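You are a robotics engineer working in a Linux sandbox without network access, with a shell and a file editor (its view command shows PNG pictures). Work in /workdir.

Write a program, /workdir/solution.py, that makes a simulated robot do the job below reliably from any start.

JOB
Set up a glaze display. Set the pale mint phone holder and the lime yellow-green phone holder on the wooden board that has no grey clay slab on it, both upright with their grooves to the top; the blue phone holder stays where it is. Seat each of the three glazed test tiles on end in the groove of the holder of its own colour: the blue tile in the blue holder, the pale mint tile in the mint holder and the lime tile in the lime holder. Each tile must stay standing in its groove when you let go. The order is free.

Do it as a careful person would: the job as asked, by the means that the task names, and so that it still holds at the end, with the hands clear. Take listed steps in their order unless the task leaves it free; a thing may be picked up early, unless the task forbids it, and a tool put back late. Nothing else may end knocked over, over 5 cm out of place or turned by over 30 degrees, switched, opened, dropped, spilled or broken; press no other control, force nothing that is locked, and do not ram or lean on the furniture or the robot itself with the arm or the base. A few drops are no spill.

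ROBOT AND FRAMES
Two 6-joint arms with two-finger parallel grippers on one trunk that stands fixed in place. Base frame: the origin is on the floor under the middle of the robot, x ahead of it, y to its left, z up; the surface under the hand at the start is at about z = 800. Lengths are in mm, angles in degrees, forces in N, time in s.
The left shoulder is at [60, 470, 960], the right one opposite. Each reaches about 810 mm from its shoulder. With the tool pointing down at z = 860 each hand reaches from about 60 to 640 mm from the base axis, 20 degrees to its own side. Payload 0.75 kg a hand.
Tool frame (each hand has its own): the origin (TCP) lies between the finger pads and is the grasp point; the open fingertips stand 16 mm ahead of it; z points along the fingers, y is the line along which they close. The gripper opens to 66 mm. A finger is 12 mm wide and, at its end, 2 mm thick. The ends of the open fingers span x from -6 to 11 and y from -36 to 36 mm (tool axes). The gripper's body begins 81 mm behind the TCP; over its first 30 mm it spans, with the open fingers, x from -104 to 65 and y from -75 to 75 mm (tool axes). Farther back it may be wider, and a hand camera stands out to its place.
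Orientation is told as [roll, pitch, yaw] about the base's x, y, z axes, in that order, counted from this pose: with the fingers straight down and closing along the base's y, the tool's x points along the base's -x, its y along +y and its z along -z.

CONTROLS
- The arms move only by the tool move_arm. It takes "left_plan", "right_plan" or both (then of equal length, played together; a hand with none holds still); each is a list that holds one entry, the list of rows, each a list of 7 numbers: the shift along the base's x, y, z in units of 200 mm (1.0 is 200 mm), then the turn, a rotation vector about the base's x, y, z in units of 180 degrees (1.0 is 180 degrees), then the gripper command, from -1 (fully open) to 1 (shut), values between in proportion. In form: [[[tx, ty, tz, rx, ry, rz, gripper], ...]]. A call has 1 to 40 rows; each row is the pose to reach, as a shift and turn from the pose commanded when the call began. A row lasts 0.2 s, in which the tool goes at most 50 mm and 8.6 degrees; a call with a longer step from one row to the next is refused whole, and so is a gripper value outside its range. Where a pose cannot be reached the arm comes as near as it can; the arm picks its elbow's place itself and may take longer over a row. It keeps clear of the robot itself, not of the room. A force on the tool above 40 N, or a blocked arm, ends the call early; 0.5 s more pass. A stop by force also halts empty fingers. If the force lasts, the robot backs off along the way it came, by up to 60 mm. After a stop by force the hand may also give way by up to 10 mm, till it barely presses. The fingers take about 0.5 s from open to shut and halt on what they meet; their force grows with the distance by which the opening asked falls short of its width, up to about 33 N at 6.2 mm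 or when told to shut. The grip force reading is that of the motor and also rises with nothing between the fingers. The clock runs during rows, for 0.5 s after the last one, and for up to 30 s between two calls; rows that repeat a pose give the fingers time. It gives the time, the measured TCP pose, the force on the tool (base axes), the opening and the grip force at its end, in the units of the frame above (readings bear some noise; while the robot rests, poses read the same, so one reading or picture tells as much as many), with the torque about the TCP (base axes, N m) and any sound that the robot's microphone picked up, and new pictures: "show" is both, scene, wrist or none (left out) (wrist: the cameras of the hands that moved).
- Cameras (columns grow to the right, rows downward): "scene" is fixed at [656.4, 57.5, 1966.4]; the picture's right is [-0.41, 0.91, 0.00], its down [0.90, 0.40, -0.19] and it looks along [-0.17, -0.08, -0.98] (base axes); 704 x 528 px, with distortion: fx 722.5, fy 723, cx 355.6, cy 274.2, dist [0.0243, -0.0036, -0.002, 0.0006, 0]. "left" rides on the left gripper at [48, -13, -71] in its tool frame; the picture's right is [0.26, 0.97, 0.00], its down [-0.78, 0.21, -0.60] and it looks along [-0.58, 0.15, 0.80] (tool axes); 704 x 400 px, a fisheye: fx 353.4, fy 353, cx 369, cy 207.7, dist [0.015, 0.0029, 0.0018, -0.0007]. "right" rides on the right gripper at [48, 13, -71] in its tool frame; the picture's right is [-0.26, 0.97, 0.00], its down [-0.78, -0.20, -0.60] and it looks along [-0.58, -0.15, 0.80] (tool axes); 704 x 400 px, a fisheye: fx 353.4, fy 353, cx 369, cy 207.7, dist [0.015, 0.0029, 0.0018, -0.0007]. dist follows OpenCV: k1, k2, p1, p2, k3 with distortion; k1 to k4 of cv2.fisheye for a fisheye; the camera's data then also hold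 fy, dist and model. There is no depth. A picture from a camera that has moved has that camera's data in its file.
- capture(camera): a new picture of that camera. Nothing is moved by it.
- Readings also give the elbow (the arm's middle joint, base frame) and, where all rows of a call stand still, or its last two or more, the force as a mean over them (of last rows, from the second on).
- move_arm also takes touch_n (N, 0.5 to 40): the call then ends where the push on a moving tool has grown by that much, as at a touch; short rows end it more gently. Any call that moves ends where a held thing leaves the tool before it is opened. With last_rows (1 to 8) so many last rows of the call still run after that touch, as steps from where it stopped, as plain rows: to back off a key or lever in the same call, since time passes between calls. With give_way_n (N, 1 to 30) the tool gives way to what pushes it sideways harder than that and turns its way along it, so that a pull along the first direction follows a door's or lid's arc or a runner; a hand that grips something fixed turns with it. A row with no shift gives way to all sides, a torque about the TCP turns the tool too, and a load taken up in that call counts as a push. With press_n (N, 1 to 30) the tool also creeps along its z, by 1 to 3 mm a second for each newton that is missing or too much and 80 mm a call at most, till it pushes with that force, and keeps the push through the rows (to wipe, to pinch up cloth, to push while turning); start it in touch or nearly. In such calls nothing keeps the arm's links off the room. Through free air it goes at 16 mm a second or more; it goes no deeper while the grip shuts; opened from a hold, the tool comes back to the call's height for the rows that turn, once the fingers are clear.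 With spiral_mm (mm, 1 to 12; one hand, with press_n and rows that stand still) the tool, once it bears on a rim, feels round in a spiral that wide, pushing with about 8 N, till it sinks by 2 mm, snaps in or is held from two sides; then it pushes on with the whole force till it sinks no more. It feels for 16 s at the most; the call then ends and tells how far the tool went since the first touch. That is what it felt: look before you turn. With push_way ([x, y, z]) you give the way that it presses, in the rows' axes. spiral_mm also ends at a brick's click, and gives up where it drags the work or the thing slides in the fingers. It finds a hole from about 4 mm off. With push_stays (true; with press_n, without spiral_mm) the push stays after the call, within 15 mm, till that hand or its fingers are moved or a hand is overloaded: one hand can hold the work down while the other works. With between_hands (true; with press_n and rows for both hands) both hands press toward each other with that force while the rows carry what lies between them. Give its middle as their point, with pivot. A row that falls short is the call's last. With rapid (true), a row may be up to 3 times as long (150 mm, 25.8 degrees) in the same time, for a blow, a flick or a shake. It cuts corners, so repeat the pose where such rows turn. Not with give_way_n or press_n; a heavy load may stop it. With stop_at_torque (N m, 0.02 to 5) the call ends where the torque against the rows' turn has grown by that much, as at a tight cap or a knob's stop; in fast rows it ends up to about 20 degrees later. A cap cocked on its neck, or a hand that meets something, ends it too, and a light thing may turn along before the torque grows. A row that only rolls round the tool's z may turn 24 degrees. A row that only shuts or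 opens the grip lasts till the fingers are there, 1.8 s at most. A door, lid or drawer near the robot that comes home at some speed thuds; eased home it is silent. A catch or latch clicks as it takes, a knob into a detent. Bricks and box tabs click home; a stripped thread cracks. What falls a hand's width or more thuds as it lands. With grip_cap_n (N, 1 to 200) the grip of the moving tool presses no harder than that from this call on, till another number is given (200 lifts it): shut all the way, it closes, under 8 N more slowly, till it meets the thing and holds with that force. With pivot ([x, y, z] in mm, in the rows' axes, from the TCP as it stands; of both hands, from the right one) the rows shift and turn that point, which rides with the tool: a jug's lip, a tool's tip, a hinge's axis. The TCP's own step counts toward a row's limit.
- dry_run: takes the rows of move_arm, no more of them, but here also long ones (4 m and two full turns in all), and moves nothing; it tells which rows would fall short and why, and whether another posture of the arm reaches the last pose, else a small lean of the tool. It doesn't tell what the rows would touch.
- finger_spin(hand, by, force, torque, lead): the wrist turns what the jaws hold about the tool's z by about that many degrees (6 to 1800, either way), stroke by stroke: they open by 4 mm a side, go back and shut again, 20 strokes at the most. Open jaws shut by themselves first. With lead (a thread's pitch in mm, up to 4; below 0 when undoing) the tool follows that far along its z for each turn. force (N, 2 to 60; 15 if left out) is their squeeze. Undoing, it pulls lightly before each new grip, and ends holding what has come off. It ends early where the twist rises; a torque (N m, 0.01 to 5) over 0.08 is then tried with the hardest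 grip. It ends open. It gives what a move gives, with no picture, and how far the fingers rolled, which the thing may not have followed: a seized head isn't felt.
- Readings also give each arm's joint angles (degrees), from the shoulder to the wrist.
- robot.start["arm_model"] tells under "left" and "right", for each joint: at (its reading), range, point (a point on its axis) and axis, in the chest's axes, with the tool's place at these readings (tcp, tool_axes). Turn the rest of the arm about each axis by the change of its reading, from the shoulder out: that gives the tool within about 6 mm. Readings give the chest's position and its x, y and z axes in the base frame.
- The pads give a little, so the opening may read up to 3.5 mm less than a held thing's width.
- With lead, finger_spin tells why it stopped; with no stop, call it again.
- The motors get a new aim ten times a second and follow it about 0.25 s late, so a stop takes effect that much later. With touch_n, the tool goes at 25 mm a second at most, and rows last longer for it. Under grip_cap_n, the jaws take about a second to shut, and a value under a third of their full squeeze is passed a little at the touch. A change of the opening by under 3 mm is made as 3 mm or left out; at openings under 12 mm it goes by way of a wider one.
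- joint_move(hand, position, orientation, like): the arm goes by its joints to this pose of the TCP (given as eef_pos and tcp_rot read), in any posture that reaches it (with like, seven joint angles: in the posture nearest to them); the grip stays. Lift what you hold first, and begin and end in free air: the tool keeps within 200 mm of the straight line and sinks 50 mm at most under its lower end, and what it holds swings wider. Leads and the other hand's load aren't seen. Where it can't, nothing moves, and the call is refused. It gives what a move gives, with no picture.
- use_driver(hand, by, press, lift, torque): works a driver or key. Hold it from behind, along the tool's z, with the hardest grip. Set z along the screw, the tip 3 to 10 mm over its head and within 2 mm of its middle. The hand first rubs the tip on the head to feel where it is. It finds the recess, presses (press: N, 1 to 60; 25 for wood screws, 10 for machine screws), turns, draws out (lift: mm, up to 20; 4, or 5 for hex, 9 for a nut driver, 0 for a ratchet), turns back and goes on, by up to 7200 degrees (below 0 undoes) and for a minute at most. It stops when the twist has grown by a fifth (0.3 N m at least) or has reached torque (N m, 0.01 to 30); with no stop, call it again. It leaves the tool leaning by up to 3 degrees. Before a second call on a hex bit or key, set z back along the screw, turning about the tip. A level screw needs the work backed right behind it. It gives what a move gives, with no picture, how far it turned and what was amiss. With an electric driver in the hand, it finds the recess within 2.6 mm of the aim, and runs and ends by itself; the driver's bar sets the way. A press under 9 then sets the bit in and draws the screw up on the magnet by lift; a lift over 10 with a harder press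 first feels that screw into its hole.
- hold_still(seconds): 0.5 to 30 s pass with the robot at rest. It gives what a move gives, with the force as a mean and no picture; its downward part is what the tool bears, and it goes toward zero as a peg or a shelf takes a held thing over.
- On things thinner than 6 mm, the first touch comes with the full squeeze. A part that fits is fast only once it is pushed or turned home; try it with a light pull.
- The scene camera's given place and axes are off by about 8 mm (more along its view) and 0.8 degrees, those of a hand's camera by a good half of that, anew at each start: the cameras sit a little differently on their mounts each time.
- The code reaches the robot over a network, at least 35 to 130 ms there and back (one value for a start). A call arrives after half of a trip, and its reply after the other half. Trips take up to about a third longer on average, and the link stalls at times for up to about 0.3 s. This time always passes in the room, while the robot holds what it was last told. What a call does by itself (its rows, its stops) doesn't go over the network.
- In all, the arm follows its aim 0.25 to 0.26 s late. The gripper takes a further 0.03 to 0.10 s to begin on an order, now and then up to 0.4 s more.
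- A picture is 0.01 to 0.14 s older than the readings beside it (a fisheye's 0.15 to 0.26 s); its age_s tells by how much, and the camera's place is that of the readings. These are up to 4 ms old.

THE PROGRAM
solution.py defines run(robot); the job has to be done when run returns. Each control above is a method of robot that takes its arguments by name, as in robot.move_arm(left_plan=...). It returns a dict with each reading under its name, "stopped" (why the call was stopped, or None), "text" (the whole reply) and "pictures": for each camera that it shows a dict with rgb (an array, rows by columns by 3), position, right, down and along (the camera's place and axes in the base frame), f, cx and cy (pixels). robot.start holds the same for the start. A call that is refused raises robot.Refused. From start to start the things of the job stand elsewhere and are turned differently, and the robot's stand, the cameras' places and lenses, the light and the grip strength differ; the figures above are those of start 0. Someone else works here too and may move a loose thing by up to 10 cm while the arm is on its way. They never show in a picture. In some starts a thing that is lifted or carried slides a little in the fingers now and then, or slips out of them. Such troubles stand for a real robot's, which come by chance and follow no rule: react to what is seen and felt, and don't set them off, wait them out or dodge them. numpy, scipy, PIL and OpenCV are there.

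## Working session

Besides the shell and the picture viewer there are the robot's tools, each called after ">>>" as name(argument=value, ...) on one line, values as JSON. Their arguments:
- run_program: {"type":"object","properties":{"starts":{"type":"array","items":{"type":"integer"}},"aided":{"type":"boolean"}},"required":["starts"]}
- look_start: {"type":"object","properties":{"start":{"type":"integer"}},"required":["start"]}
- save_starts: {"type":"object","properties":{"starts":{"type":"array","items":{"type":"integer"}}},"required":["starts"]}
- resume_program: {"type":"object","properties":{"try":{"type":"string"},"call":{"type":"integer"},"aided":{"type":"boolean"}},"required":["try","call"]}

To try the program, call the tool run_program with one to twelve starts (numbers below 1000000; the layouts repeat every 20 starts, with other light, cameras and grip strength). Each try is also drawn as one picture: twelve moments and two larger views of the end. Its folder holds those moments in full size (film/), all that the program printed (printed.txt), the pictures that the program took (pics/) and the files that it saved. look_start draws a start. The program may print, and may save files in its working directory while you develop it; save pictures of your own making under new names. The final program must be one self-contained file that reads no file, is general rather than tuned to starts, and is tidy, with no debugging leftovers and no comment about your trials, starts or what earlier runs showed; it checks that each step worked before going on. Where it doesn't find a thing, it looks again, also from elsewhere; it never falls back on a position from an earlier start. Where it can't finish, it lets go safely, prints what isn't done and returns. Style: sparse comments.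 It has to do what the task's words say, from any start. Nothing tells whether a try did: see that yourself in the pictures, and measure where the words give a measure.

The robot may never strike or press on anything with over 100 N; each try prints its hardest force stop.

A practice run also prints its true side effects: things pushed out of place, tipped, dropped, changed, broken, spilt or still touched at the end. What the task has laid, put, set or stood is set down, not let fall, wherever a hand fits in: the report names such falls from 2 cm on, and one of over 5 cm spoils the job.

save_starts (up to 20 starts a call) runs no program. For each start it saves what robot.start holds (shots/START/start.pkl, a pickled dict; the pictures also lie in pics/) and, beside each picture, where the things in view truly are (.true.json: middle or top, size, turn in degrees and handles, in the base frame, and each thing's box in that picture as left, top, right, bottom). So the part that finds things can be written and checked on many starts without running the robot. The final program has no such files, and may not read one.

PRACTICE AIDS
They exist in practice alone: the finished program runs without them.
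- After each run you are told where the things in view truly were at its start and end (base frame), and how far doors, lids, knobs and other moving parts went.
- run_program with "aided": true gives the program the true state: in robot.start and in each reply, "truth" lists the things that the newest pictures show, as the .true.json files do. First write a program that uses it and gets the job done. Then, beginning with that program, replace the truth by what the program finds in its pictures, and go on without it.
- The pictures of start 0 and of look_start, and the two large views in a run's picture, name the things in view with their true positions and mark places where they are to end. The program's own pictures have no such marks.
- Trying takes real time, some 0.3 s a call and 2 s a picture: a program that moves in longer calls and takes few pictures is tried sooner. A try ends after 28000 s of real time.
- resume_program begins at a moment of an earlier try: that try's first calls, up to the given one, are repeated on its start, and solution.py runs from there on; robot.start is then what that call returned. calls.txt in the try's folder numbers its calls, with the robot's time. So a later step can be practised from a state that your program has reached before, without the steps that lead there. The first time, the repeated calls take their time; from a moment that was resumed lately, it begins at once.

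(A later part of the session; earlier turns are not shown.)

View /workdir/view/ends.png

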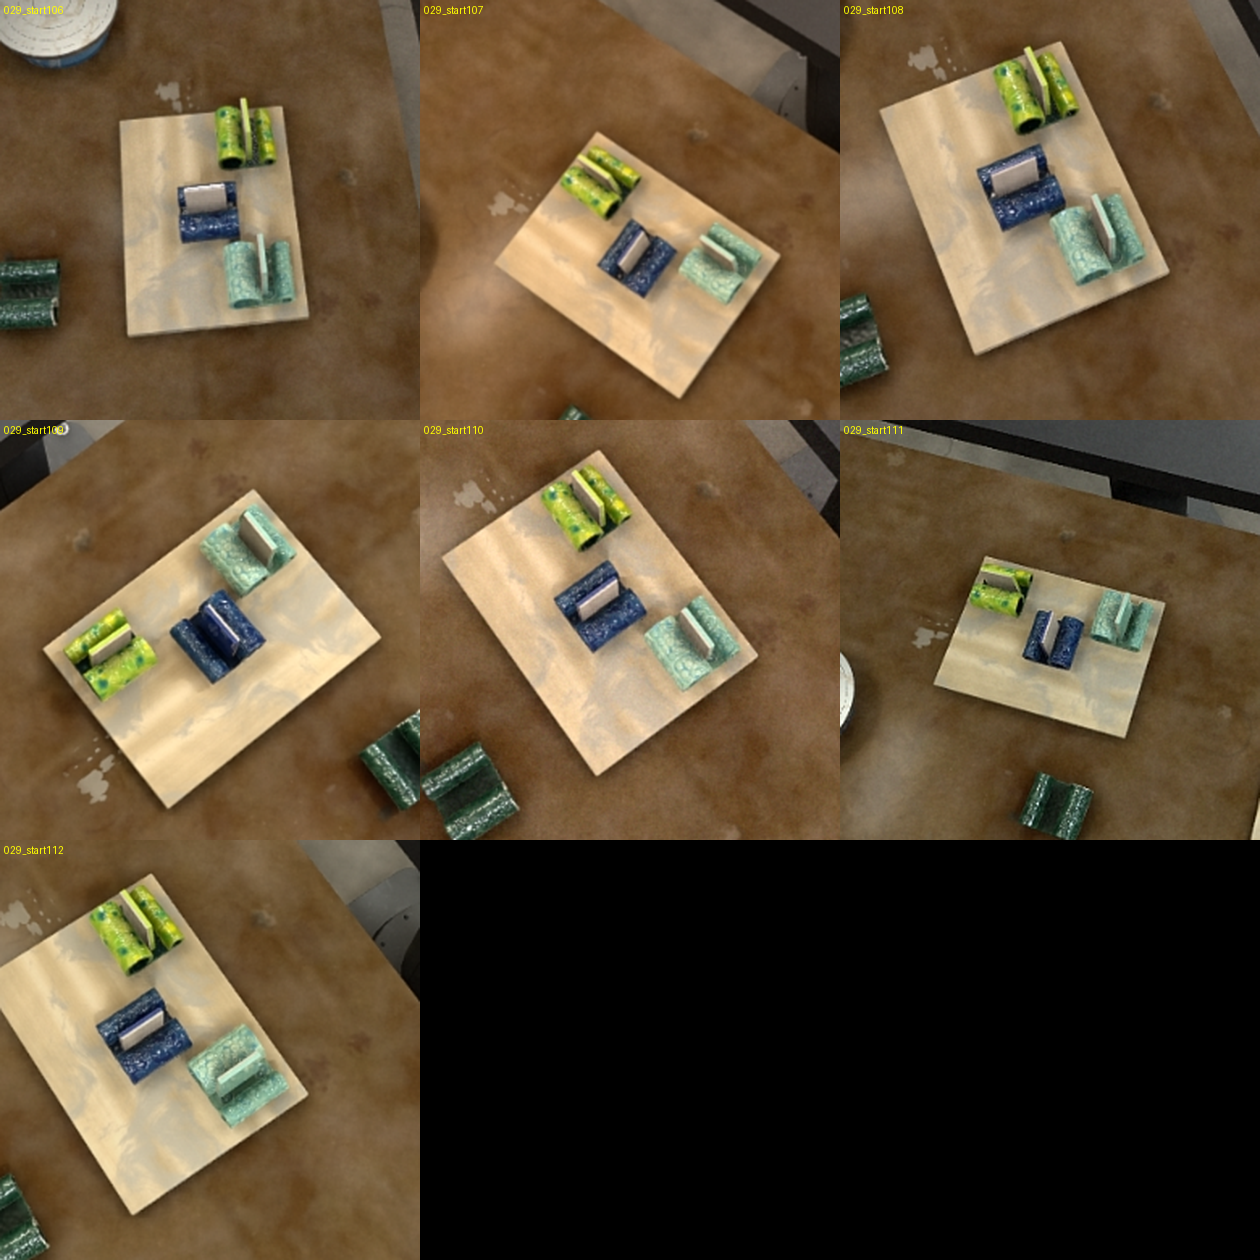

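>>> run_program(starts=[113,114,115,116,117,118,119])

```text
start 113: the program ran to its end; ended at 623 s after 293 calls; force stops 0; side effects: none; picture: runs/030_start113/film.png
truly, at the start (base frame, mm): mint phone holder middle [597.0, 241.0, 820.0], turned 68.0 degrees; ware board top [500.0, 0.0, 812.0], turned -90.0 degrees; lime green phone holder middle [501.0, -321.0, 820.0], turned -7.0 degrees; blue test tile middle [332.0, -33.0, 803.0], turned 158.0 degrees; blue phone holder groove top [500.0, 0.0, 817.0], turned -90.0 degrees; mint test tile middle [306.0, 207.0, 803.0], turned -122.0 degrees; mint phone holder groove top [600.0, 249.0, 806.0], turned 68.0 degrees; lime test tile middle [298.0, -246.0, 803.0], turned -8.0 degrees; lime green phone holder groove top [508.0, -322.0, 805.0], turned -7.0 degrees; needle tool middle [400.0, 784.0, 805.0], turned -90.0 degrees; blue phone holder middle [500.0, 5.0, 830.0], turned -90.0 degrees; ware board middle [500.0, 0.0, 806.0], turned -90.0 degrees; clay lump middle [587.0, 798.0, 821.0]; clay slab middle [570.0, 530.0, 815.0]; banding wheel middle [690.0, -320.0, 854.0], turned to 0.0 degrees (shut 0.0, open 360.0); slab board middle [615.0, 530.0, 806.0], turned -90.0 degrees
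truly, at the end (base frame, mm): mint phone holder middle [445.0, 98.0, 832.0], turned 88.0 degrees; ware board top [500.0, 0.0, 812.0], turned -90.0 degrees; lime green phone holder middle [445.0, -95.0, 832.0], turned 180.0 degrees; blue test tile middle [502.0, 4.0, 855.0], turned -100.0 degrees; blue phone holder groove top [500.0, 0.0, 817.0], turned -90.0 degrees; mint test tile middle [449.0, 100.0, 856.0], turned 88.0 degrees; mint phone holder groove top [445.0, 106.0, 818.0], turned 88.0 degrees; lime test tile middle [443.0, -93.0, 855.0], turned 67.0 degrees; lime green phone holder groove top [438.0, -95.0, 817.0], turned 180.0 degrees; bisque phone holder middle [550.0, -499.0, 818.0], turned -10.0 degrees; clay slab middle [570.0, 530.0, 815.0]; kiln power switch middle [567.0, -895.0, 961.0], turned to -12.0 degrees (shut -12.0, open 12.0); slab board middle [615.0, 530.0, 806.0], turned -90.0 degrees; phone charging pad middle [630.0, -665.0, 805.0], turned -90.0 degrees; kiln door latch middle [608.0, -841.0, 1198.0], turned to -0.0 degrees (shut 0.0, open 90.0); slab guide stick middle [680.0, 522.0, 815.0], turned -90.0 degrees
truly, parts that move: banding wheel turns from 0 (shut) to 360 (open) degrees: 0 at the start, 0 to 0 on the way, 0 at the end; kiln power switch turns from -12 (shut) to 12 (open) degrees: -12 at the start, -12 to -12 on the way, -12 at the end; kiln door latch turns from 0 (shut) to 90 (open) degrees: -0 at the start, -0 to -0 on the way, -0 at the end
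the right arm stopped: stopped in row 5 (right hand): the held thing left the tool; the commanded pose is now the measured one
the right arm stopped: stopped in row 9 (right hand): the held thing left the tool; the commanded pose is now the measured one
The display is set up.

start 114: the program ran to its end; ended at 525 s after 260 calls; force stops 0; side effects: none; picture: runs/030_start114/film.png
truly, at the start (base frame, mm): mint phone holder middle [562.0, 184.0, 820.0], turned 39.0 degrees; ware board top [500.0, -50.0, 812.0], turned -90.0 degrees; lime green phone holder middle [530.0, -312.0, 820.0], turned 108.0 degrees; blue test tile middle [276.0, -170.0, 803.0], turned 136.0 degrees; blue phone holder groove top [500.0, -50.0, 817.0], turned -90.0 degrees; mint test tile middle [381.0, 307.0, 803.0], turned -163.0 degrees; mint phone holder groove top [568.0, 189.0, 806.0], turned 39.0 degrees; lime test tile middle [417.0, -328.0, 803.0], turned -160.0 degrees; lime green phone holder groove top [528.0, -305.0, 805.0], turned 108.0 degrees; needle tool middle [400.0, 734.0, 805.0], turned -90.0 degrees; clay lump middle [587.0, 748.0, 821.0]; blue phone holder middle [500.0, -45.0, 830.0], turned -90.0 degrees; ware board middle [500.0, -50.0, 806.0], turned -90.0 degrees; clay slab middle [570.0, 480.0, 815.0]; slab board middle [615.0, 480.0, 806.0], turned -90.0 degrees; wooden pottery rib middle [680.0, 829.0, 802.0], turned -15.0 degrees
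truly, at the end (base frame, mm): mint phone holder middle [445.0, 46.0, 832.0], turned 90.0 degrees; ware board top [500.0, -50.0, 812.0], turned -90.0 degrees; lime green phone holder middle [445.0, -146.0, 832.0], turned -180.0 degrees; blue test tile middle [499.0, -47.0, 855.0], turned 79.0 degrees; blue phone holder groove top [500.0, -50.0, 817.0], turned -90.0 degrees; mint test tile middle [445.0, 50.0, 856.0], turned -129.0 degrees; mint phone holder groove top [445.0, 54.0, 818.0], turned 90.0 degrees; lime test tile middle [442.0, -143.0, 855.0], turned 111.0 degrees; bisque phone holder middle [550.0, -549.0, 818.0], turned -10.0 degrees; clay slab middle [570.0, 480.0, 815.0]; phone charging pad middle [630.0, -715.0, 805.0], turned -90.0 degrees; slab board middle [615.0, 480.0, 806.0], turned -90.0 degrees; kiln power switch middle [567.0, -945.0, 961.0], turned to -12.0 degrees (shut -12.0, open 12.0); kiln door latch middle [608.0, -891.0, 1198.0], turned to -0.0 degrees (shut 0.0, open 90.0); damp clay phone holder middle [690.0, -551.0, 819.0], turned 10.0 degrees
truly, parts that move: banding wheel turns from 0 (shut) to 360 (open) degrees: 0 at the start, 0 to 0 on the way, 0 at the end; kiln door latch turns from 0 (shut) to 90 (open) degrees: -0 at the start, -0 to -0 on the way, -0 at the end; kiln power switch turns from -12 (shut) to 12 (open) degrees: -12 at the start, -12 to -12 on the way, -12 at the end
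The display is set up.

start 115: the program ran to its end; ended at 511 s after 236 calls; force stops 0; side effects: none; picture: runs/030_start115/film.png
truly, at the start (base frame, mm): mint phone holder middle [499.0, 273.0, 820.0], turned -62.0 degrees; ware board top [500.0, 0.0, 812.0], turned -90.0 degrees; lime green phone holder middle [516.0, -280.0, 820.0], turned 11.0 degrees; blue test tile middle [296.0, 44.0, 803.0], turned 132.0 degrees; blue phone holder groove top [500.0, 0.0, 817.0], turned -90.0 degrees; mint test tile middle [300.0, 203.0, 803.0], turned 10.0 degrees; mint phone holder groove top [503.0, 266.0, 806.0], turned -62.0 degrees; lime test tile middle [393.0, -235.0, 803.0], turned -128.0 degrees; lime green phone holder groove top [523.0, -279.0, 805.0], turned 11.0 degrees; blue phone holder middle [500.0, 5.0, 830.0], turned -90.0 degrees; ware board middle [500.0, 0.0, 806.0], turned -90.0 degrees; banding wheel middle [690.0, -320.0, 854.0], turned to 0.0 degrees (shut 0.0, open 360.0)
truly, at the end (base frame, mm): mint phone holder middle [446.0, 97.0, 832.0], turned -180.0 degrees; ware board top [500.0, 0.0, 812.0], turned -90.0 degrees; lime green phone holder middle [446.0, -95.0, 832.0], turned -179.0 degrees; blue test tile middle [502.0, 4.0, 855.0], turned 81.0 degrees; blue phone holder groove top [500.0, 0.0, 817.0], turned -90.0 degrees; mint test tile middle [441.0, 96.0, 856.0], turned -166.0 degrees; mint phone holder groove top [438.0, 97.0, 818.0], turned -180.0 degrees; lime test tile middle [443.0, -94.0, 855.0], turned 77.0 degrees; bisque phone holder middle [550.0, -499.0, 818.0], turned -10.0 degrees; clay slab middle [570.0, 530.0, 815.0]; kiln power switch middle [567.0, -895.0, 961.0], turned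 to -12.0 degrees (shut -12.0, open 12.0); slab board middle [615.0, 530.0, 806.0], turned -90.0 degrees; phone charging pad middle [630.0, -665.0, 805.0], turned -90.0 degrees; slab guide stick middle [680.0, 522.0, 815.0], turned -90.0 degrees
truly, parts that move: banding wheel turns from 0 (shut) to 360 (open) degrees: 0 at the start, 0 to 0 on the way, 0 at the end; kiln power switch turns from -12 (shut) to 12 (open) degrees: -12 at the start, -12 to -12 on the way, -12 at the end
the right arm stopped: stopped in row 10 (right hand): the held thing left the tool; the commanded pose is now the measured one
the left arm stopped: stopped in row 8 (left hand): the held thing left the tool; the commanded pose is now the measured one
The display is set up.

start 116: the program ran to its end; ended at 1313 s after 407 calls; force stops 0; side effects: none; picture: runs/030_start116/film.png
truly, at the start (base frame, mm): mint phone holder middle [540.0, 218.0, 820.0], turned 70.0 degrees; ware board top [500.0, 0.0, 812.0], turned -90.0 degrees; lime green phone holder middle [552.0, -315.0, 820.0], turned 12.0 degrees; blue test tile middle [332.0, 58.0, 803.0], turned 8.0 degrees; blue phone holder groove top [500.0, 0.0, 817.0], turned -90.0 degrees; mint test tile middle [393.0, 279.0, 803.0], turned 103.0 degrees; mint phone holder groove top [543.0, 226.0, 806.0], turned 70.0 degrees; lime test tile middle [320.0, -258.0, 803.0], turned 152.0 degrees; lime green phone holder groove top [559.0, -313.0, 805.0], turned 12.0 degrees; needle tool middle [400.0, 784.0, 805.0], turned -90.0 degrees; blue phone holder middle [500.0, 5.0, 830.0], turned -90.0 degrees; ware board middle [500.0, 0.0, 806.0], turned -90.0 degrees; clay lump middle [587.0, 798.0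, 821.0]; clay slab middle [570.0, 530.0, 815.0]; slab board middle [615.0, 530.0, 806.0], turned -90.0 degrees
truly, at the end (base frame, mm): mint phone holder middle [446.0, 96.0, 832.0], turned -180.0 degrees; ware board top [500.0, 0.0, 812.0], turned -90.0 degrees; lime green phone holder middle [445.0, -94.0, 832.0], turned -180.0 degrees; blue test tile middle [299.0, 98.0, 803.0], turned 7.0 degrees; blue phone holder groove top [500.0, 0.0, 817.0], turned -90.0 degrees; mint test tile middle [440.0, 95.0, 856.0], turned 17.0 degrees; mint phone holder groove top [437.0, 96.0, 818.0], turned -180.0 degrees; lime test tile middle [441.0, -92.0, 855.0], turned -53.0 degrees; lime green phone holder groove top [438.0, -95.0, 817.0], turned -180.0 degrees; bisque phone holder middle [550.0, -499.0, 818.0], turned -10.0 degrees; clay slab middle [570.0, 530.0, 815.0]; kiln power switch middle [567.0, -895.0, 961.0], turned to -12.0 degrees (shut -12.0, open 12.0); phone charging pad middle [630.0, -665.0, 805.0], turned -90.0 degrees; slab board middle [615.0, 530.0, 806.0], turned -90.0 degrees; slab guide stick middle [680.0, 522.0, 815.0], turned -90.0 degrees
truly, parts that move: kiln power switch turns from -12 (shut) to 12 (open) degrees: -12 at the start, -12 to -12 on the way, -12 at the end; banding wheel turns from 0 (shut) to 360 (open) degrees: 0 at the start, 0 to 0 on the way, 0 at the end; kiln door latch turns from 0 (shut) to 90 (open) degrees: -0 at the start, -0 to -0 on the way, -0 at the end
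the blue tile could not be approached
the blue tile could not be approached
the blue tile could not be approached
the blue tile could not be approached
the blue tile could not be approached
the blue tile could not be approached
the blue tile could not be approached
the blue tile could not be approached
the blue tile could not be approached
the blue tile could not be approached
the blue tile could not be approached
the blue tile could not be approached
Not done: the blue tile does not stand in its groove

start 117: the program ran to its end; ended at 558 s after 272 calls; force stops 0; side effects: none; picture: runs/030_start117/film.png
truly, at the start (base frame, mm): mint phone holder middle [579.0, 329.0, 820.0], turned 39.0 degrees; ware board top [500.0, 50.0, 812.0], turned -90.0 degrees; lime green phone holder middle [529.0, -320.0, 820.0], turned -17.0 degrees; blue test tile middle [295.0, 92.0, 803.0], turned -172.0 degrees; blue phone holder groove top [500.0, 50.0, 817.0], turned -90.0 degrees; mint test tile middle [407.0, 304.0, 803.0], turned -167.0 degrees; mint phone holder groove top [585.0, 334.0, 806.0], turned 39.0 degrees; lime test tile middle [268.0, -193.0, 803.0], turned -152.0 degrees; lime green phone holder groove top [536.0, -322.0, 805.0], turned -17.0 degrees; blue phone holder middle [500.0, 55.0, 830.0], turned -90.0 degrees; ware board middle [500.0, 50.0, 806.0], turned -90.0 degrees
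truly, at the end (base frame, mm): mint phone holder middle [446.0, 145.0, 832.0], turned 180.0 degrees; ware board top [500.0, 50.0, 812.0], turned -90.0 degrees; lime green phone holder middle [446.0, -45.0, 832.0], turned -179.0 degrees; blue test tile middle [500.0, 52.0, 855.0], turned -100.0 degrees; blue phone holder groove top [500.0, 50.0, 817.0], turned -90.0 degrees; mint test tile middle [442.0, 143.0, 856.0], turned 2.0 degrees; mint phone holder groove top [438.0, 145.0, 818.0], turned 180.0 degrees; lime test tile middle [444.0, -43.0, 855.0], turned -93.0 degrees; clay slab middle [570.0, 580.0, 815.0]; kiln power switch middle [567.0, -845.0, 961.0], turned to -12.0 degrees (shut -12.0, open 12.0); bisque phone holder middle [550.0, -449.0, 818.0], turned -10.0 degrees; slab board middle [615.0, 580.0, 806.0], turned -90.0 degrees; slab guide stick middle [680.0, 572.0, 815.0], turned -90.0 degrees
truly, parts that move: banding wheel turns from 0 (shut) to 360 (open) degrees: 0 at the start, 0 to 0 on the way, 0 at the end; kiln power switch turns from -12 (shut) to 12 (open) degrees: -12 at the start, -12 to -12 on the way, -12 at the end; kiln door latch turns from 0 (shut) to 90 (open) degrees: -0 at the start, -0 to -0 on the way, -0 at the end
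the left arm stopped: stopped in row 5 (left hand): the held thing left the tool; the commanded pose is now the measured one
The display is set up.

start 118: the program ran to its end; ended at 528 s after 239 calls; force stops 0; side effects: none; picture: runs/030_start118/film.png
truly, at the start (base frame, mm): mint phone holder middle [623.0, 272.0, 820.0], turned 122.0 degrees; ware board top [500.0, 0.0, 812.0], turned -90.0 degrees; lime green phone holder middle [525.0, -325.0, 820.0], turned 47.0 degrees; blue test tile middle [300.0, -18.0, 803.0], turned 87.0 degrees; blue phone holder groove top [500.0, 0.0, 817.0], turned -90.0 degrees; mint test tile middle [408.0, 290.0, 803.0], turned -147.0 degrees; mint phone holder groove top [619.0, 279.0, 806.0], turned 122.0 degrees; lime test tile middle [350.0, -205.0, 803.0], turned -36.0 degrees; lime green phone holder groove top [530.0, -320.0, 805.0], turned 47.0 degrees; needle tool middle [400.0, 784.0, 805.0], turned -90.0 degrees; blue phone holder middle [500.0, 5.0, 830.0], turned -90.0 degrees; ware board middle [500.0, 0.0, 806.0], turned -90.0 degrees; clay lump middle [587.0, 798.0, 821.0]; clay slab middle [570.0, 530.0, 815.0]; slab board middle [615.0, 530.0, 806.0], turned -90.0 degrees; wooden pottery rib middle [680.0, 879.0, 802.0], turned -15.0 degrees
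truly, at the end (base frame, mm): mint phone holder middle [447.0, 96.0, 832.0], turned 90.0 degrees; lime green phone holder middle [446.0, -94.0, 832.0], turned -179.0 degrees; blue test tile middle [500.0, 5.0, 855.0], turned 79.0 degrees; blue phone holder groove top [500.0, 1.0, 817.0], turned -90.0 degrees; mint test tile middle [450.0, 101.0, 856.0], turned 51.0 degrees; mint phone holder groove top [447.0, 104.0, 818.0], turned 90.0 degrees; lime test tile middle [442.0, -93.0, 855.0], turned -44.0 degrees; lime green phone holder groove top [439.0, -94.0, 817.0], turned -179.0 degrees; needle tool middle [400.0, 784.0, 805.0], turned -90.0 degrees; bisque phone holder middle [550.0, -499.0, 818.0], turned -10.0 degrees; clay slab middle [570.0, 530.0, 815.0]; kiln power switch middle [567.0, -895.0, 961.0], turned to -12.0 degrees (shut -12.0, open 12.0); clay lump middle [587.0, 798.0, 821.0]; phone charging pad middle [630.0, -665.0, 805.0], turned -90.0 degrees; slab board middle [615.0, 530.0, 806.0], turned -90.0 degrees; kiln door latch middle [608.0, -841.0, 1198.0], turned to -0.0 degrees (shut 0.0, open 90.0)
truly, parts that move: kiln power switch turns from -12 (shut) to 12 (open) degrees: -12 at the start, -12 to -12 on the way, -12 at the end; banding wheel turns from 0 (shut) to 360 (open) degrees: 0 at the start, 0 to 0 on the way, 0 at the end; kiln door latch turns from 0 (shut) to 90 (open) degrees: -0 at the start, -0 to -0 on the way, -0 at the end
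the mint tile is not where it was
The display is set up.

start 119: the program ran to its end; ended at 608 s after 291 calls; force stops 0; side effects: none; picture: runs/030_start119/film.png
truly, at the start (base frame, mm): mint phone holder middle [587.0, 279.0, 820.0], turned -79.0 degrees; ware board top [550.0, 0.0, 812.0], turned -90.0 degrees; lime green phone holder middle [586.0, -254.0, 820.0], turned -104.0 degrees; blue test tile middle [313.0, 22.0, 803.0], turned 107.0 degrees; blue phone holder groove top [550.0, 0.0, 817.0], turned -90.0 degrees; mint test tile middle [392.0, 120.0, 803.0], turned -93.0 degrees; mint phone holder groove top [589.0, 271.0, 806.0], turned -79.0 degrees; lime test tile middle [492.0, -356.0, 803.0], turned -147.0 degrees; lime green phone holder groove top [584.0, -261.0, 805.0], turned -104.0 degrees; needle tool middle [450.0, 784.0, 805.0], turned -90.0 degrees; blue phone holder middle [550.0, 5.0, 830.0], turned -90.0 degrees; ware board middle [550.0, 0.0, 806.0], turned -90.0 degrees; clay lump middle [637.0, 798.0, 821.0]; clay slab middle [620.0, 530.0, 815.0]; slab board middle [665.0, 530.0, 806.0], turned -90.0 degrees
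truly, at the end (base frame, mm): mint phone holder middle [494.0, 95.0, 832.0], turned -180.0 degrees; ware board top [550.0, 0.0, 812.0], turned -90.0 degrees; lime green phone holder middle [497.0, -91.0, 832.0], turned -88.0 degrees; blue test tile middle [544.0, 3.0, 855.0], turned 74.0 degrees; blue phone holder groove top [550.0, 0.0, 817.0], turned -92.0 degrees; mint test tile middle [490.0, 91.0, 856.0], turned 176.0 degrees; mint phone holder groove top [486.0, 95.0, 818.0], turned -180.0 degrees; lime test tile middle [500.0, -94.0, 855.0], turned 129.0 degrees; bisque phone holder middle [600.0, -499.0, 818.0], turned -10.0 degrees; clay slab middle [620.0, 530.0, 815.0]; kiln power switch middle [617.0, -895.0, 961.0], turned to -12.0 degrees (shut -12.0, open 12.0); phone charging pad middle [680.0, -665.0, 805.0], turned -90.0 degrees; slab board middle [665.0, 530.0, 806.0], turned -90.0 degrees
truly, parts that move: banding wheel turns from 0 (shut) to 360 (open) degrees: 0 at the start, 0 to 0 on the way, 0 at the end; kiln power switch turns from -12 (shut) to 12 (open) degrees: -12 at the start, -12 to -12 on the way, -12 at the end
the blue tile is not where it should be
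the left arm stopped: stopped in row 4 (left hand): the held thing left the tool; the commanded pose is now the measured one
The display is set up.
```

```bash
cd /workdir && cat src/f_job.py
```

```text
# ---------------------------------------------------------------- the job

GAP = 3.0
UPRIGHT, PROPPED = 14 * DEG, 36 * DEG


class Job:
    def __init__(self, robot):
        self.robot = robot
        self.arms = {hand: Arm(robot, hand) for hand in HANDS}
        self.world = World(robot.start, self.arms)
        self.planner = Planner(self.world)
        self.out = set()
        self.calibrated, self.examined = set(), set()
        self.sides, self.leans, self.checked = {}, {}, set()
        self.taken_at = None

    # ---- moving

    def angles_for(self, hand, pose):
        angles = self.world.angles_for(hand, pose)
        limits = self.arms[hand].linkage.limits
        if angles is None or (angles < limits[:, 0]).any() or (angles > limits[:, 1]).any():
            raise Trouble(f"a pose is out of the {hand} arm's reach")
        return angles

    def travel(self, hand, pose, margin=25):
        for other in self.out - {hand}:
            self.park(other)
        self.out.add(hand)
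        self.arms[hand].follow(self.planner.route(hand, self.angles_for(hand, pose), margin))

    def slide(self, hand, pose, free=True, step=12):
        """Moves the tool in a straight line."""
        start = self.world.hand_pose(hand)
        change = difference(pose, start)
        count = int(max(np.linalg.norm(change[:3]) / step, np.linalg.norm(change[3:]) / (4 * DEG))) + 1
        path = [self.angles_for(hand, nudged(start, change * (k + 1) / count)) for k in range(count)]
        self.arms[hand].follow(path, free)

    def reach(self, hand, pose, within=1.5):
        """Goes to the pose, then trims the miss sideways; small steps in height only stick and slip."""
        self.slide(hand, pose)
        for _ in range(2):
            miss = difference(pose, self.world.hand_pose(hand))
            if np.linalg.norm(miss[:2]) < within and abs(miss[2]) < 4 and np.linalg.norm(miss[3:]) < DEG:
                return
            self.slide(hand, shifted(pose, -Z * miss[2] * (abs(miss[2]) < 4)))

    def touch_down(self, hand, pose, early=0):
        """Lowers the tool to the pose and on till it is held up, then takes the pressure off."""
        arm = self.arms[hand]
        for depth in range(1 - early, 18, 3):
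            self.slide(hand, shifted(pose, -Z * depth), free=False, step=4)
            lag = self.world.hand_pose(hand)[2, 3] - pose[2, 3] + depth
            if lag > (3.5 if depth > 1 else 6) or arm.force[2] > 15:
                arm.relax()
                return
        raise Trouble("nothing was felt below the hand")

    def rest_angles(self, hand):
        linkage = self.arms[hand].linkage
        azimuth = np.sign(linkage.shoulder[1]) * 35 * DEG
        return linkage.solve(frame(linkage.shoulder + turn(Z * azimuth) @ (290, 0, 50), leaning(0, azimuth)))

    def park(self, hand):
        self.arms[hand].follow(self.planner.route(hand, self.rest_angles(hand), 30), free=False)
        self.arms[hand].jump(self.rest_angles(hand))
        self.out.discard(hand)

    # ---- looking

    def picture(self, camera):
        if camera in self.arms:
            self.world.advance(camera)
        return Picture(self.robot.capture(camera=camera)["pictures"][camera])

    def fit(self, picture, camera, reach):
        """Fits all known things; returns the share of each one's outline that was found."""
        things = [thing for thing in self.world.things
                  if thing.origin is not None and thing.hand in (None, camera) and not thing.groove]
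        return dict(zip(things, self.world.fit(picture, camera, things, reach)))

    def spot(self, picture, camera, thing, score):
        """Looks for a thing that lies anywhere within reach, and notes it if it has moved."""
        world = self.world
        merit, pose = best_of(world.search(picture, camera, thing, score, np.array([490, 0, TABLE]),
                                           (320, 520), np.arange(-90, 90, 15) * DEG))
        merit, pose = best_of(world.search(picture, camera, thing, score, world.resting(thing, pose[:3, 3]),
                                           30, yaw_of(pose) + np.arange(-12, 13, 3) * DEG))
        if merit > 0.65 and not self.stays(thing, pose):
            self.relocate(thing, pose)
        return merit > 0.65

    def survey(self):
        """Brings all places up to date from the scene camera, with both arms out of the way."""
        for hand in list(self.out):
            self.park(hand)
        world, picture = self.world, self.picture("scene")
        if not self.spot(picture, "scene", world.board, world.board.match(picture)) and world.board.origin is None:
            return
        missing = [thing for thing in world.things[1:] if not self.spot(picture, "scene", thing, thing.match(picture))]
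        board = picture.cover(world.board.solids, inverse(world.camera_pose("scene")) @ world.pose(world.board))
        for tile in missing:
            if tile.kind == "tile" and not tile.groove:
                self.spot(picture, "scene", tile, np.maximum(tile.match(picture), picture.glare) * (board == 0))
        self.fit(picture, "scene", 6)
        self.planner.note_clutter(picture)

    def stays(self, thing, pose):
        if thing.origin is None or thing.groove:
            return False
        known, period = self.world.pose(thing), np.pi / 2 if thing.kind == "holder" else np.pi
        twist = (yaw_of(pose) - yaw_of(known) + period / 2) % period - period / 2
        return np.linalg.norm(pose[:3, 3] - known[:3, 3]) < 10 and abs(twist) < 14 * DEG

    def relocate(self, thing, pose):
        """Notes that a thing lies elsewhere, or with no pose that it is lost."""
        self.world.put(thing, pose)
        self.examined.discard(thing)
        self.leans.pop(thing, None)
        self.checked.clear()
        tile = self.world.tiles.get(thing.colour)
        if pose is None and tile and tile.groove is thing:
            self.relocate(tile, None)

    def sweep(self, thing):
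        """Looks over the table with the hands' cameras."""
        for x, y in itertools.product((480, 310), (0, -280, 280)):
            hand, pose = self.planner.view(np.array([x, y, TABLE]), 300)
            self.travel(hand, pose)
            picture = self.picture(hand)
            if self.spot(picture, hand, thing, thing.match(picture)):
                return
        raise Trouble(f"the {thing.name} is not in view")

    def calibrate(self, hand):
        """Looks down on the board: the fingers tell the camera's mount, the board the arm's errors."""
        world = self.world
        self.travel(*self.planner.view(world.pose(world.board)[:3, 3] - X * 15, 205, [hand]))
        picture = self.picture(hand)
        if world.fit(picture, hand, world.finger_things(hand), 40).min() < 0.2:
            raise Trouble(f"the {hand} fingers were not seen")
        world.fit(picture, hand, [world.board], 70)
        self.calibrated.add(hand)
        if world.holders["blue"].origin is not None:
            self.find(picture, hand, world.holders["blue"])

    def find(self, picture, hand, thing):
        """Finds a thing near its supposed place in a hand's picture, and which way a holder faces."""
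        world, pose = self.world, self.world.pose(thing)
        score, middle = thing.score(picture), world.resting(thing, pose[:3, 3])
        turns = yaw_of(pose) + np.arange(4 if thing.kind == "holder" else 1) * np.pi / 2
        poses = [best_of(world.search(picture, hand, thing, score, middle, 40, yaw + np.arange(-21, 22, 3) * DEG))[1]
                 for yaw in turns]
        world.choose(picture, hand, thing, poses)
        if self.fit(picture, hand, 20)[thing] < 0.5:
            self.relocate(thing, None)
            raise Trouble(f"the {thing.name} is not where it was")
        self.examined.add(thing)

    def examine(self, holder):
        hand, pose = self.planner.view(self.world.pose(holder)[:3, 3], 190)
        self.travel(hand, pose)
        self.find(self.picture(hand), hand, holder)

    def load(self, hand):
        return next((thing for thing in self.world.things if thing.hand == hand), None)

    def track(self, hand, thing, reach=14):
        """Looks again, and makes sure that the thing and the hand's load are where they are thought to be."""
        world, picture, load = self.world, self.picture(hand), self.load(hand)
        if load and self.arms[hand].width < 12:
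            raise Trouble(f"the {hand} hand has lost its load")
        if load and load.kind == "tile":
            world.follow_slide(picture, load)
        elif load:
            world.doubt(load, IN_HAND)
        if thing is not load:
            world.doubt(thing, SETTLED)
        shares = self.fit(picture, hand, reach)
        for each in (thing, load or thing):
            if shares[each] < 0.4:
                self.examined.discard(each)
                raise Trouble(f"the {each.name} is not where it should be")

    def judge(self, tile):
        """Looks how a tile stands in its groove, from more than one side if need be."""
        world, holder = self.world, tile.groove
        side, hands = self.sides[tile], sorted(HANDS, key=lambda hand: hand not in self.out)
        middle, poses = world.pose(holder) @ seat_pose(tile.colour, side, 0), groove_poses(tile.colour, side)
        self.leans.pop(tile, None)
        for hand, pose in self.planner.side_views(middle, hands):
            self.travel(hand, pose)
            picture = self.picture(hand)
            world.doubt(holder, SETTLED)
            if self.fit(picture, hand, 24)[holder] < 0.4:
                continue
            share, pose = best_of(zip(world.evidence(picture, hand, tile, poses)[1], poses))
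            if share > 0.68:
                world.put(tile, pose, groove=holder)
                self.leans[tile] = tilt_of(pose[:3, 0])
                self.checked.add(tile)
                return
        raise Trouble(f"the {tile.name} was not seen in its groove")

    # ---- handling

    def approach(self, thing):
        """Brings a hand before the thing and returns the plan for it."""
        world, plan = self.world, self.planner.plan(thing)
        for _ in range(4):
            hand = plan.hand
            self.travel(hand, look_pose(world.pose(thing) @ plan.grip))
            if thing.groove:
                self.track(hand, thing.groove, 20)
            else:
                self.find(self.picture(hand), hand, thing)
            plan = self.planner.plan(thing)
            if self.planner.poised(plan.hand, world.pose(thing) @ plan.grip):
                return plan
        raise Trouble(f"the {thing.name} could not be approached")

    def take(self, thing):
        world, plan = self.world, self.approach(thing)
        hand, arm, groove = plan.hand, self.arms[plan.hand], thing.groove
        flat = thing.kind == "tile" and not groove
        self.checked.clear()
        self.leans.pop(thing, None)
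        arm.opening = plan.opening
        grasp = world.pose(thing) @ plan.grip
        self.slide(hand, shifted(grasp, Z * 14) if flat else grasp @ frame((0, 0, -34)))
        self.track(hand, groove or thing)
        if flat:
            self.touch_down(hand, world.pose(thing) @ plan.grip)
        else:
            self.reach(hand, world.pose(thing) @ plan.grip, 3)
        self.track(hand, groove or thing)
        held = inverse(world.hand_pose(hand)) @ world.pose(thing)
        arm.grip(0)
        if abs(arm.width - (TILE_SIZE[1] if thing.kind == "tile" else plan.opening - 14)) > 6:
            raise Trouble(f"the grip on the {thing.name} is {arm.width:.0f} mm wide")
        # Shutting squares the thing up between the fingers.
        planned = inverse(plan.grip)
        world.put(thing, nudged(planned, difference(held, planned) * (1, 0, 1, 0, 1, 0)), IN_HAND, hand)
        self.taken_at = None if groove else world.hand_pose(hand)
        lengthwise = world.pose(thing)[:3, 0]
        way = lengthwise * np.sign(lengthwise[2]) if groove and tilt_of(lengthwise) < 60 * DEG else Z
        self.slide(hand, shifted(world.hand_pose(hand), way * 24), step=5)
        self.track(hand, thing)
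        return plan

    def let_go(self, thing):
        """Opens, draws the hand back and returns where the thing was left."""
        hand, pose = thing.hand, self.world.pose(thing)
        arm = self.arms[hand]
        self.world.put(thing, pose)
        arm.ease_open(OPENING if thing.kind == "tile" else min(arm.width + 13, OPENING))
        self.slide(hand, retreat_pose(self.world.hand_pose(hand)), step=8)
        arm.opening = OPENING
        return pose

    def lay(self, thing, goal):
        world, hand = self.world, thing.hand
        self.travel(hand, shifted(goal, Z * 26) @ inverse(world.own_pose(thing)), 24)
        self.taken_at = goal @ inverse(world.own_pose(thing))
        self.track(hand, thing)
        self.touch_down(hand, goal @ inverse(world.own_pose(thing)))
        pose = self.let_go(thing)
        world.put(thing, flat_pose(*world.resting(thing, pose[:3, 3]), yaw_of(pose)))
        self.track(hand, thing)

    def stand(self, tile, goal):
        """Lowers the tile in the middle of the groove and stands it upright, with a roll close behind it."""
        world, planner, hand, holder = self.world, self.planner, tile.hand, self.world.holders[tile.colour]
        seat = inverse(world.pose(holder)) @ goal
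        homeward = unit((self.arms[hand].linkage.shoulder - goal[:3, 3]) * (1, 1, 0))

        def release(height, gap=4.5):
            above = shifted(seat, (gap * np.sign(seat[0, 2]), 0, height))
            return world.pose(holder) @ above @ inverse(world.own_pose(tile))

        # Beside the holder, the whole tile shows against other colours.
        self.travel(hand, planner.cleared(hand, shifted(release(62), homeward * 85), 24), 24)
        self.track(hand, tile)
        if planner.gaps(planner.heights([], 0), place(release(0), BODY)).min() < 2:
            raise Trouble(f"the {tile.name} has slid too far in the fingers")
        self.travel(hand, release(50), 13)
        for _ in range(3):
            self.track(hand, holder, 20)
            for height in (38, 13):
                self.reach(hand, release(height))
                self.track(hand, holder)
            self.slide(hand, release(5, GAP), step=3)
            self.touch_down(hand, release(0, GAP))
            self.track(hand, holder)
            miss = difference(inverse(world.pose(holder)) @ world.pose(tile), seat)
            if miss[2] < 4 and np.linalg.norm(miss[3:5]) < 4.5 * DEG:
                break
            self.slide(hand, shifted(world.hand_pose(hand), Z * 40), step=6)
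        else:
            raise Trouble(f"the {tile.name} does not go into its groove")
        self.let_go(tile)
        world.put(tile, seat, groove=holder)
        self.sides[tile] = np.sign(seat[0, 2])
        self.judge(tile)
        # It is looked at once more at the end, when it has had time to slip.
        self.checked.discard(tile)

    def straighten(self, tile):
        """Pushes a leaning tile upright, takes it by its faces and stands it with its back at the roll."""
        world, holder = self.world, tile.groove
        hand, way = self.planner.righting(tile)
        arm = self.arms[hand]
        self.checked.clear()
        self.leans.pop(tile)
        self.travel(hand, world.pose(holder) @ look_pose(way[0]))
        self.track(hand, holder, 20)
        arm.opening = ASTRIDE
        self.slide(hand, world.pose(holder) @ way[0] @ frame((0, 0, -30)))
        self.track(hand, holder)
        self.reach(hand, world.pose(holder) @ way[0], 3)
        arm.follow([self.angles_for(hand, world.pose(holder) @ pose) for pose in way[1:] for _ in range(2)])
        self.track(hand, holder)
        self.reach(hand, world.pose(holder) @ way[-1])
        for opening in (26, 15, 0):
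            arm.grip(opening)
        if abs(arm.width - TILE_SIZE[2]) > 4:
            raise Trouble(f"the grip on the {tile.name} is {arm.width:.0f} mm wide")
        seat = seat_pose(tile.colour, self.sides[tile], 0)
        release = shifted(way[-1], X * (seat[0, 3] + self.sides[tile] * 0.5 - way[-1][0, 3]))
        self.slide(hand, shifted(world.hand_pose(hand), Z * 9), step=3)
        self.reach(hand, world.pose(holder) @ shifted(release, Z * 8))
        self.touch_down(hand, world.pose(holder) @ release)
        # The jaws part by steps, so that the tile's rocking dies down between them.
        for opening in (9.5, 9.5, 13, 16.5, ASTRIDE):
            arm.grip(opening)
        self.slide(hand, retreat_pose(world.hand_pose(hand)), step=8)
        arm.opening = OPENING
        self.judge(tile)
        self.checked.discard(tile)

    def set_holder(self, holder):
        self.lay(holder, self.take(holder).goal)

    def seat_tile(self, tile):
        goal = self.take(tile).goal
        if tilt_of(goal[:3, 2]) < 20 * DEG:
            self.lay(tile, goal)
        else:
            self.stand(tile, goal)

    def put_down(self, thing):
        """Sets a held thing back by feel; a tile out of a groove goes onto the bare table."""
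        hand, pose = thing.hand, self.taken_at
        if pose is None:
            pick = Plan(0, hand, inverse(self.world.own_pose(thing)), OPENING, None)
            goals = [(k / 4, flat_pose(*spot, yaw)) for k, spot in enumerate(self.planner.spare_places(thing)[:12])
                     for yaw in np.arange(12) * 30 * DEG]
            goal = self.planner.best_pair([pick], lambda grip: goals, self.planner.heights([], 5)).goal
            if goal is None:
                raise Trouble(f"no room to put the {thing.name} down")
            pose = goal @ pick.grip
        self.travel(hand, shifted(pose, Z * 34), 30)
        self.touch_down(hand, pose, early=24)
        self.let_go(thing)

    def free(self, hand):
        """Gets a hand empty and out of the way after a step that failed."""
        world, arm = self.world, self.arms[hand]
        held = self.load(hand)
        if held and arm.width > 12:
            self.put_down(held)
        elif held:
            self.slide(hand, shifted(world.hand_pose(hand), Z * 50))
        elif self.planner.gaps(self.planner.heights([], 20), place(world.hand_pose(hand), FINGERTIP[None]))[0] < 15:
            if arm.opening == 0:
                arm.grip(min(arm.width + 13, OPENING))
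            self.slide(hand, retreat_pose(world.hand_pose(hand)))
        if held:
            self.relocate(held, None)
        arm.opening = OPENING
        self.park(hand)

    def recover(self):
        for _ in range(3):
            try:
                for hand in list(self.out):
                    self.free(hand)
                return
            except Trouble as trouble:
                print(trouble)

    # ---- what is next

    def placed(self, holder):
        return holder.origin is not None and self.world.on_board(place(self.world.pose(holder), holder.points))

    def steps(self):
        """The steps that are left and can be taken now, in order, each with the number of tries it gets."""
        world = self.world
        if world.board.origin is None:
            yield self.sweep, world.board, 2
            return
        yield from ((self.calibrate, hand, 3) for hand in HANDS if hand not in self.calibrated)
        for colour in ("mint", "lime", "blue"):
            holder = world.holders[colour]
            if holder.origin is None:
                yield self.sweep, holder, 3
            elif not self.placed(holder) and colour != "blue":
                yield self.set_holder, holder, 8
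        for tile in sorted(world.tiles.values(), key=lambda tile: self.leans.get(tile, np.pi) < UPRIGHT):
            holder = world.holders[tile.colour]
            if holder.origin is None or not (self.placed(holder) or tile.colour == "blue"):
                continue
            if holder not in self.examined:
                yield self.examine, holder, 6
            elif tile.origin is None:
                yield self.sweep, tile, 3
            elif not tile.groove:
                yield self.seat_tile, tile, 12
            elif tile in self.leans and self.leans[tile] > UPRIGHT:
                if self.leans[tile] < 60 * DEG:
                    yield self.straighten, tile, 6
                if self.leans[tile] > PROPPED:
                    yield self.seat_tile, tile, 12
            elif tile not in self.checked:
                yield self.judge, tile, 12

    def work(self):
        for hand, arm in self.arms.items():
            arm.jump(self.rest_angles(hand))
        tries = collections.Counter()
        while True:
            self.survey()
            steps = [(step, subject) for step, subject, most in self.steps() if tries[step, subject] < most]
            if not steps:
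                return
            step, subject = steps[0]
            tries[step, subject] += 1
            try:
                step(subject)
            except Trouble as trouble:
                print(trouble)
                self.recover()

    def report(self):
        undone = [f"the {holder.name} is not on the board" for holder in self.world.holders.values()
                  if not self.placed(holder)]
        undone += [f"the {tile.name} does not stand in its groove" for tile in self.world.tiles.values()
                   if self.leans.get(tile, np.pi) > PROPPED]
        print("Not done: " + "; ".join(undone) if undone else "The display is set up.")


def run(robot):
    job = Job(robot)
    try:
        job.work()
    except Trouble as trouble:
        print(trouble)
        job.recover()
    job.report()
```

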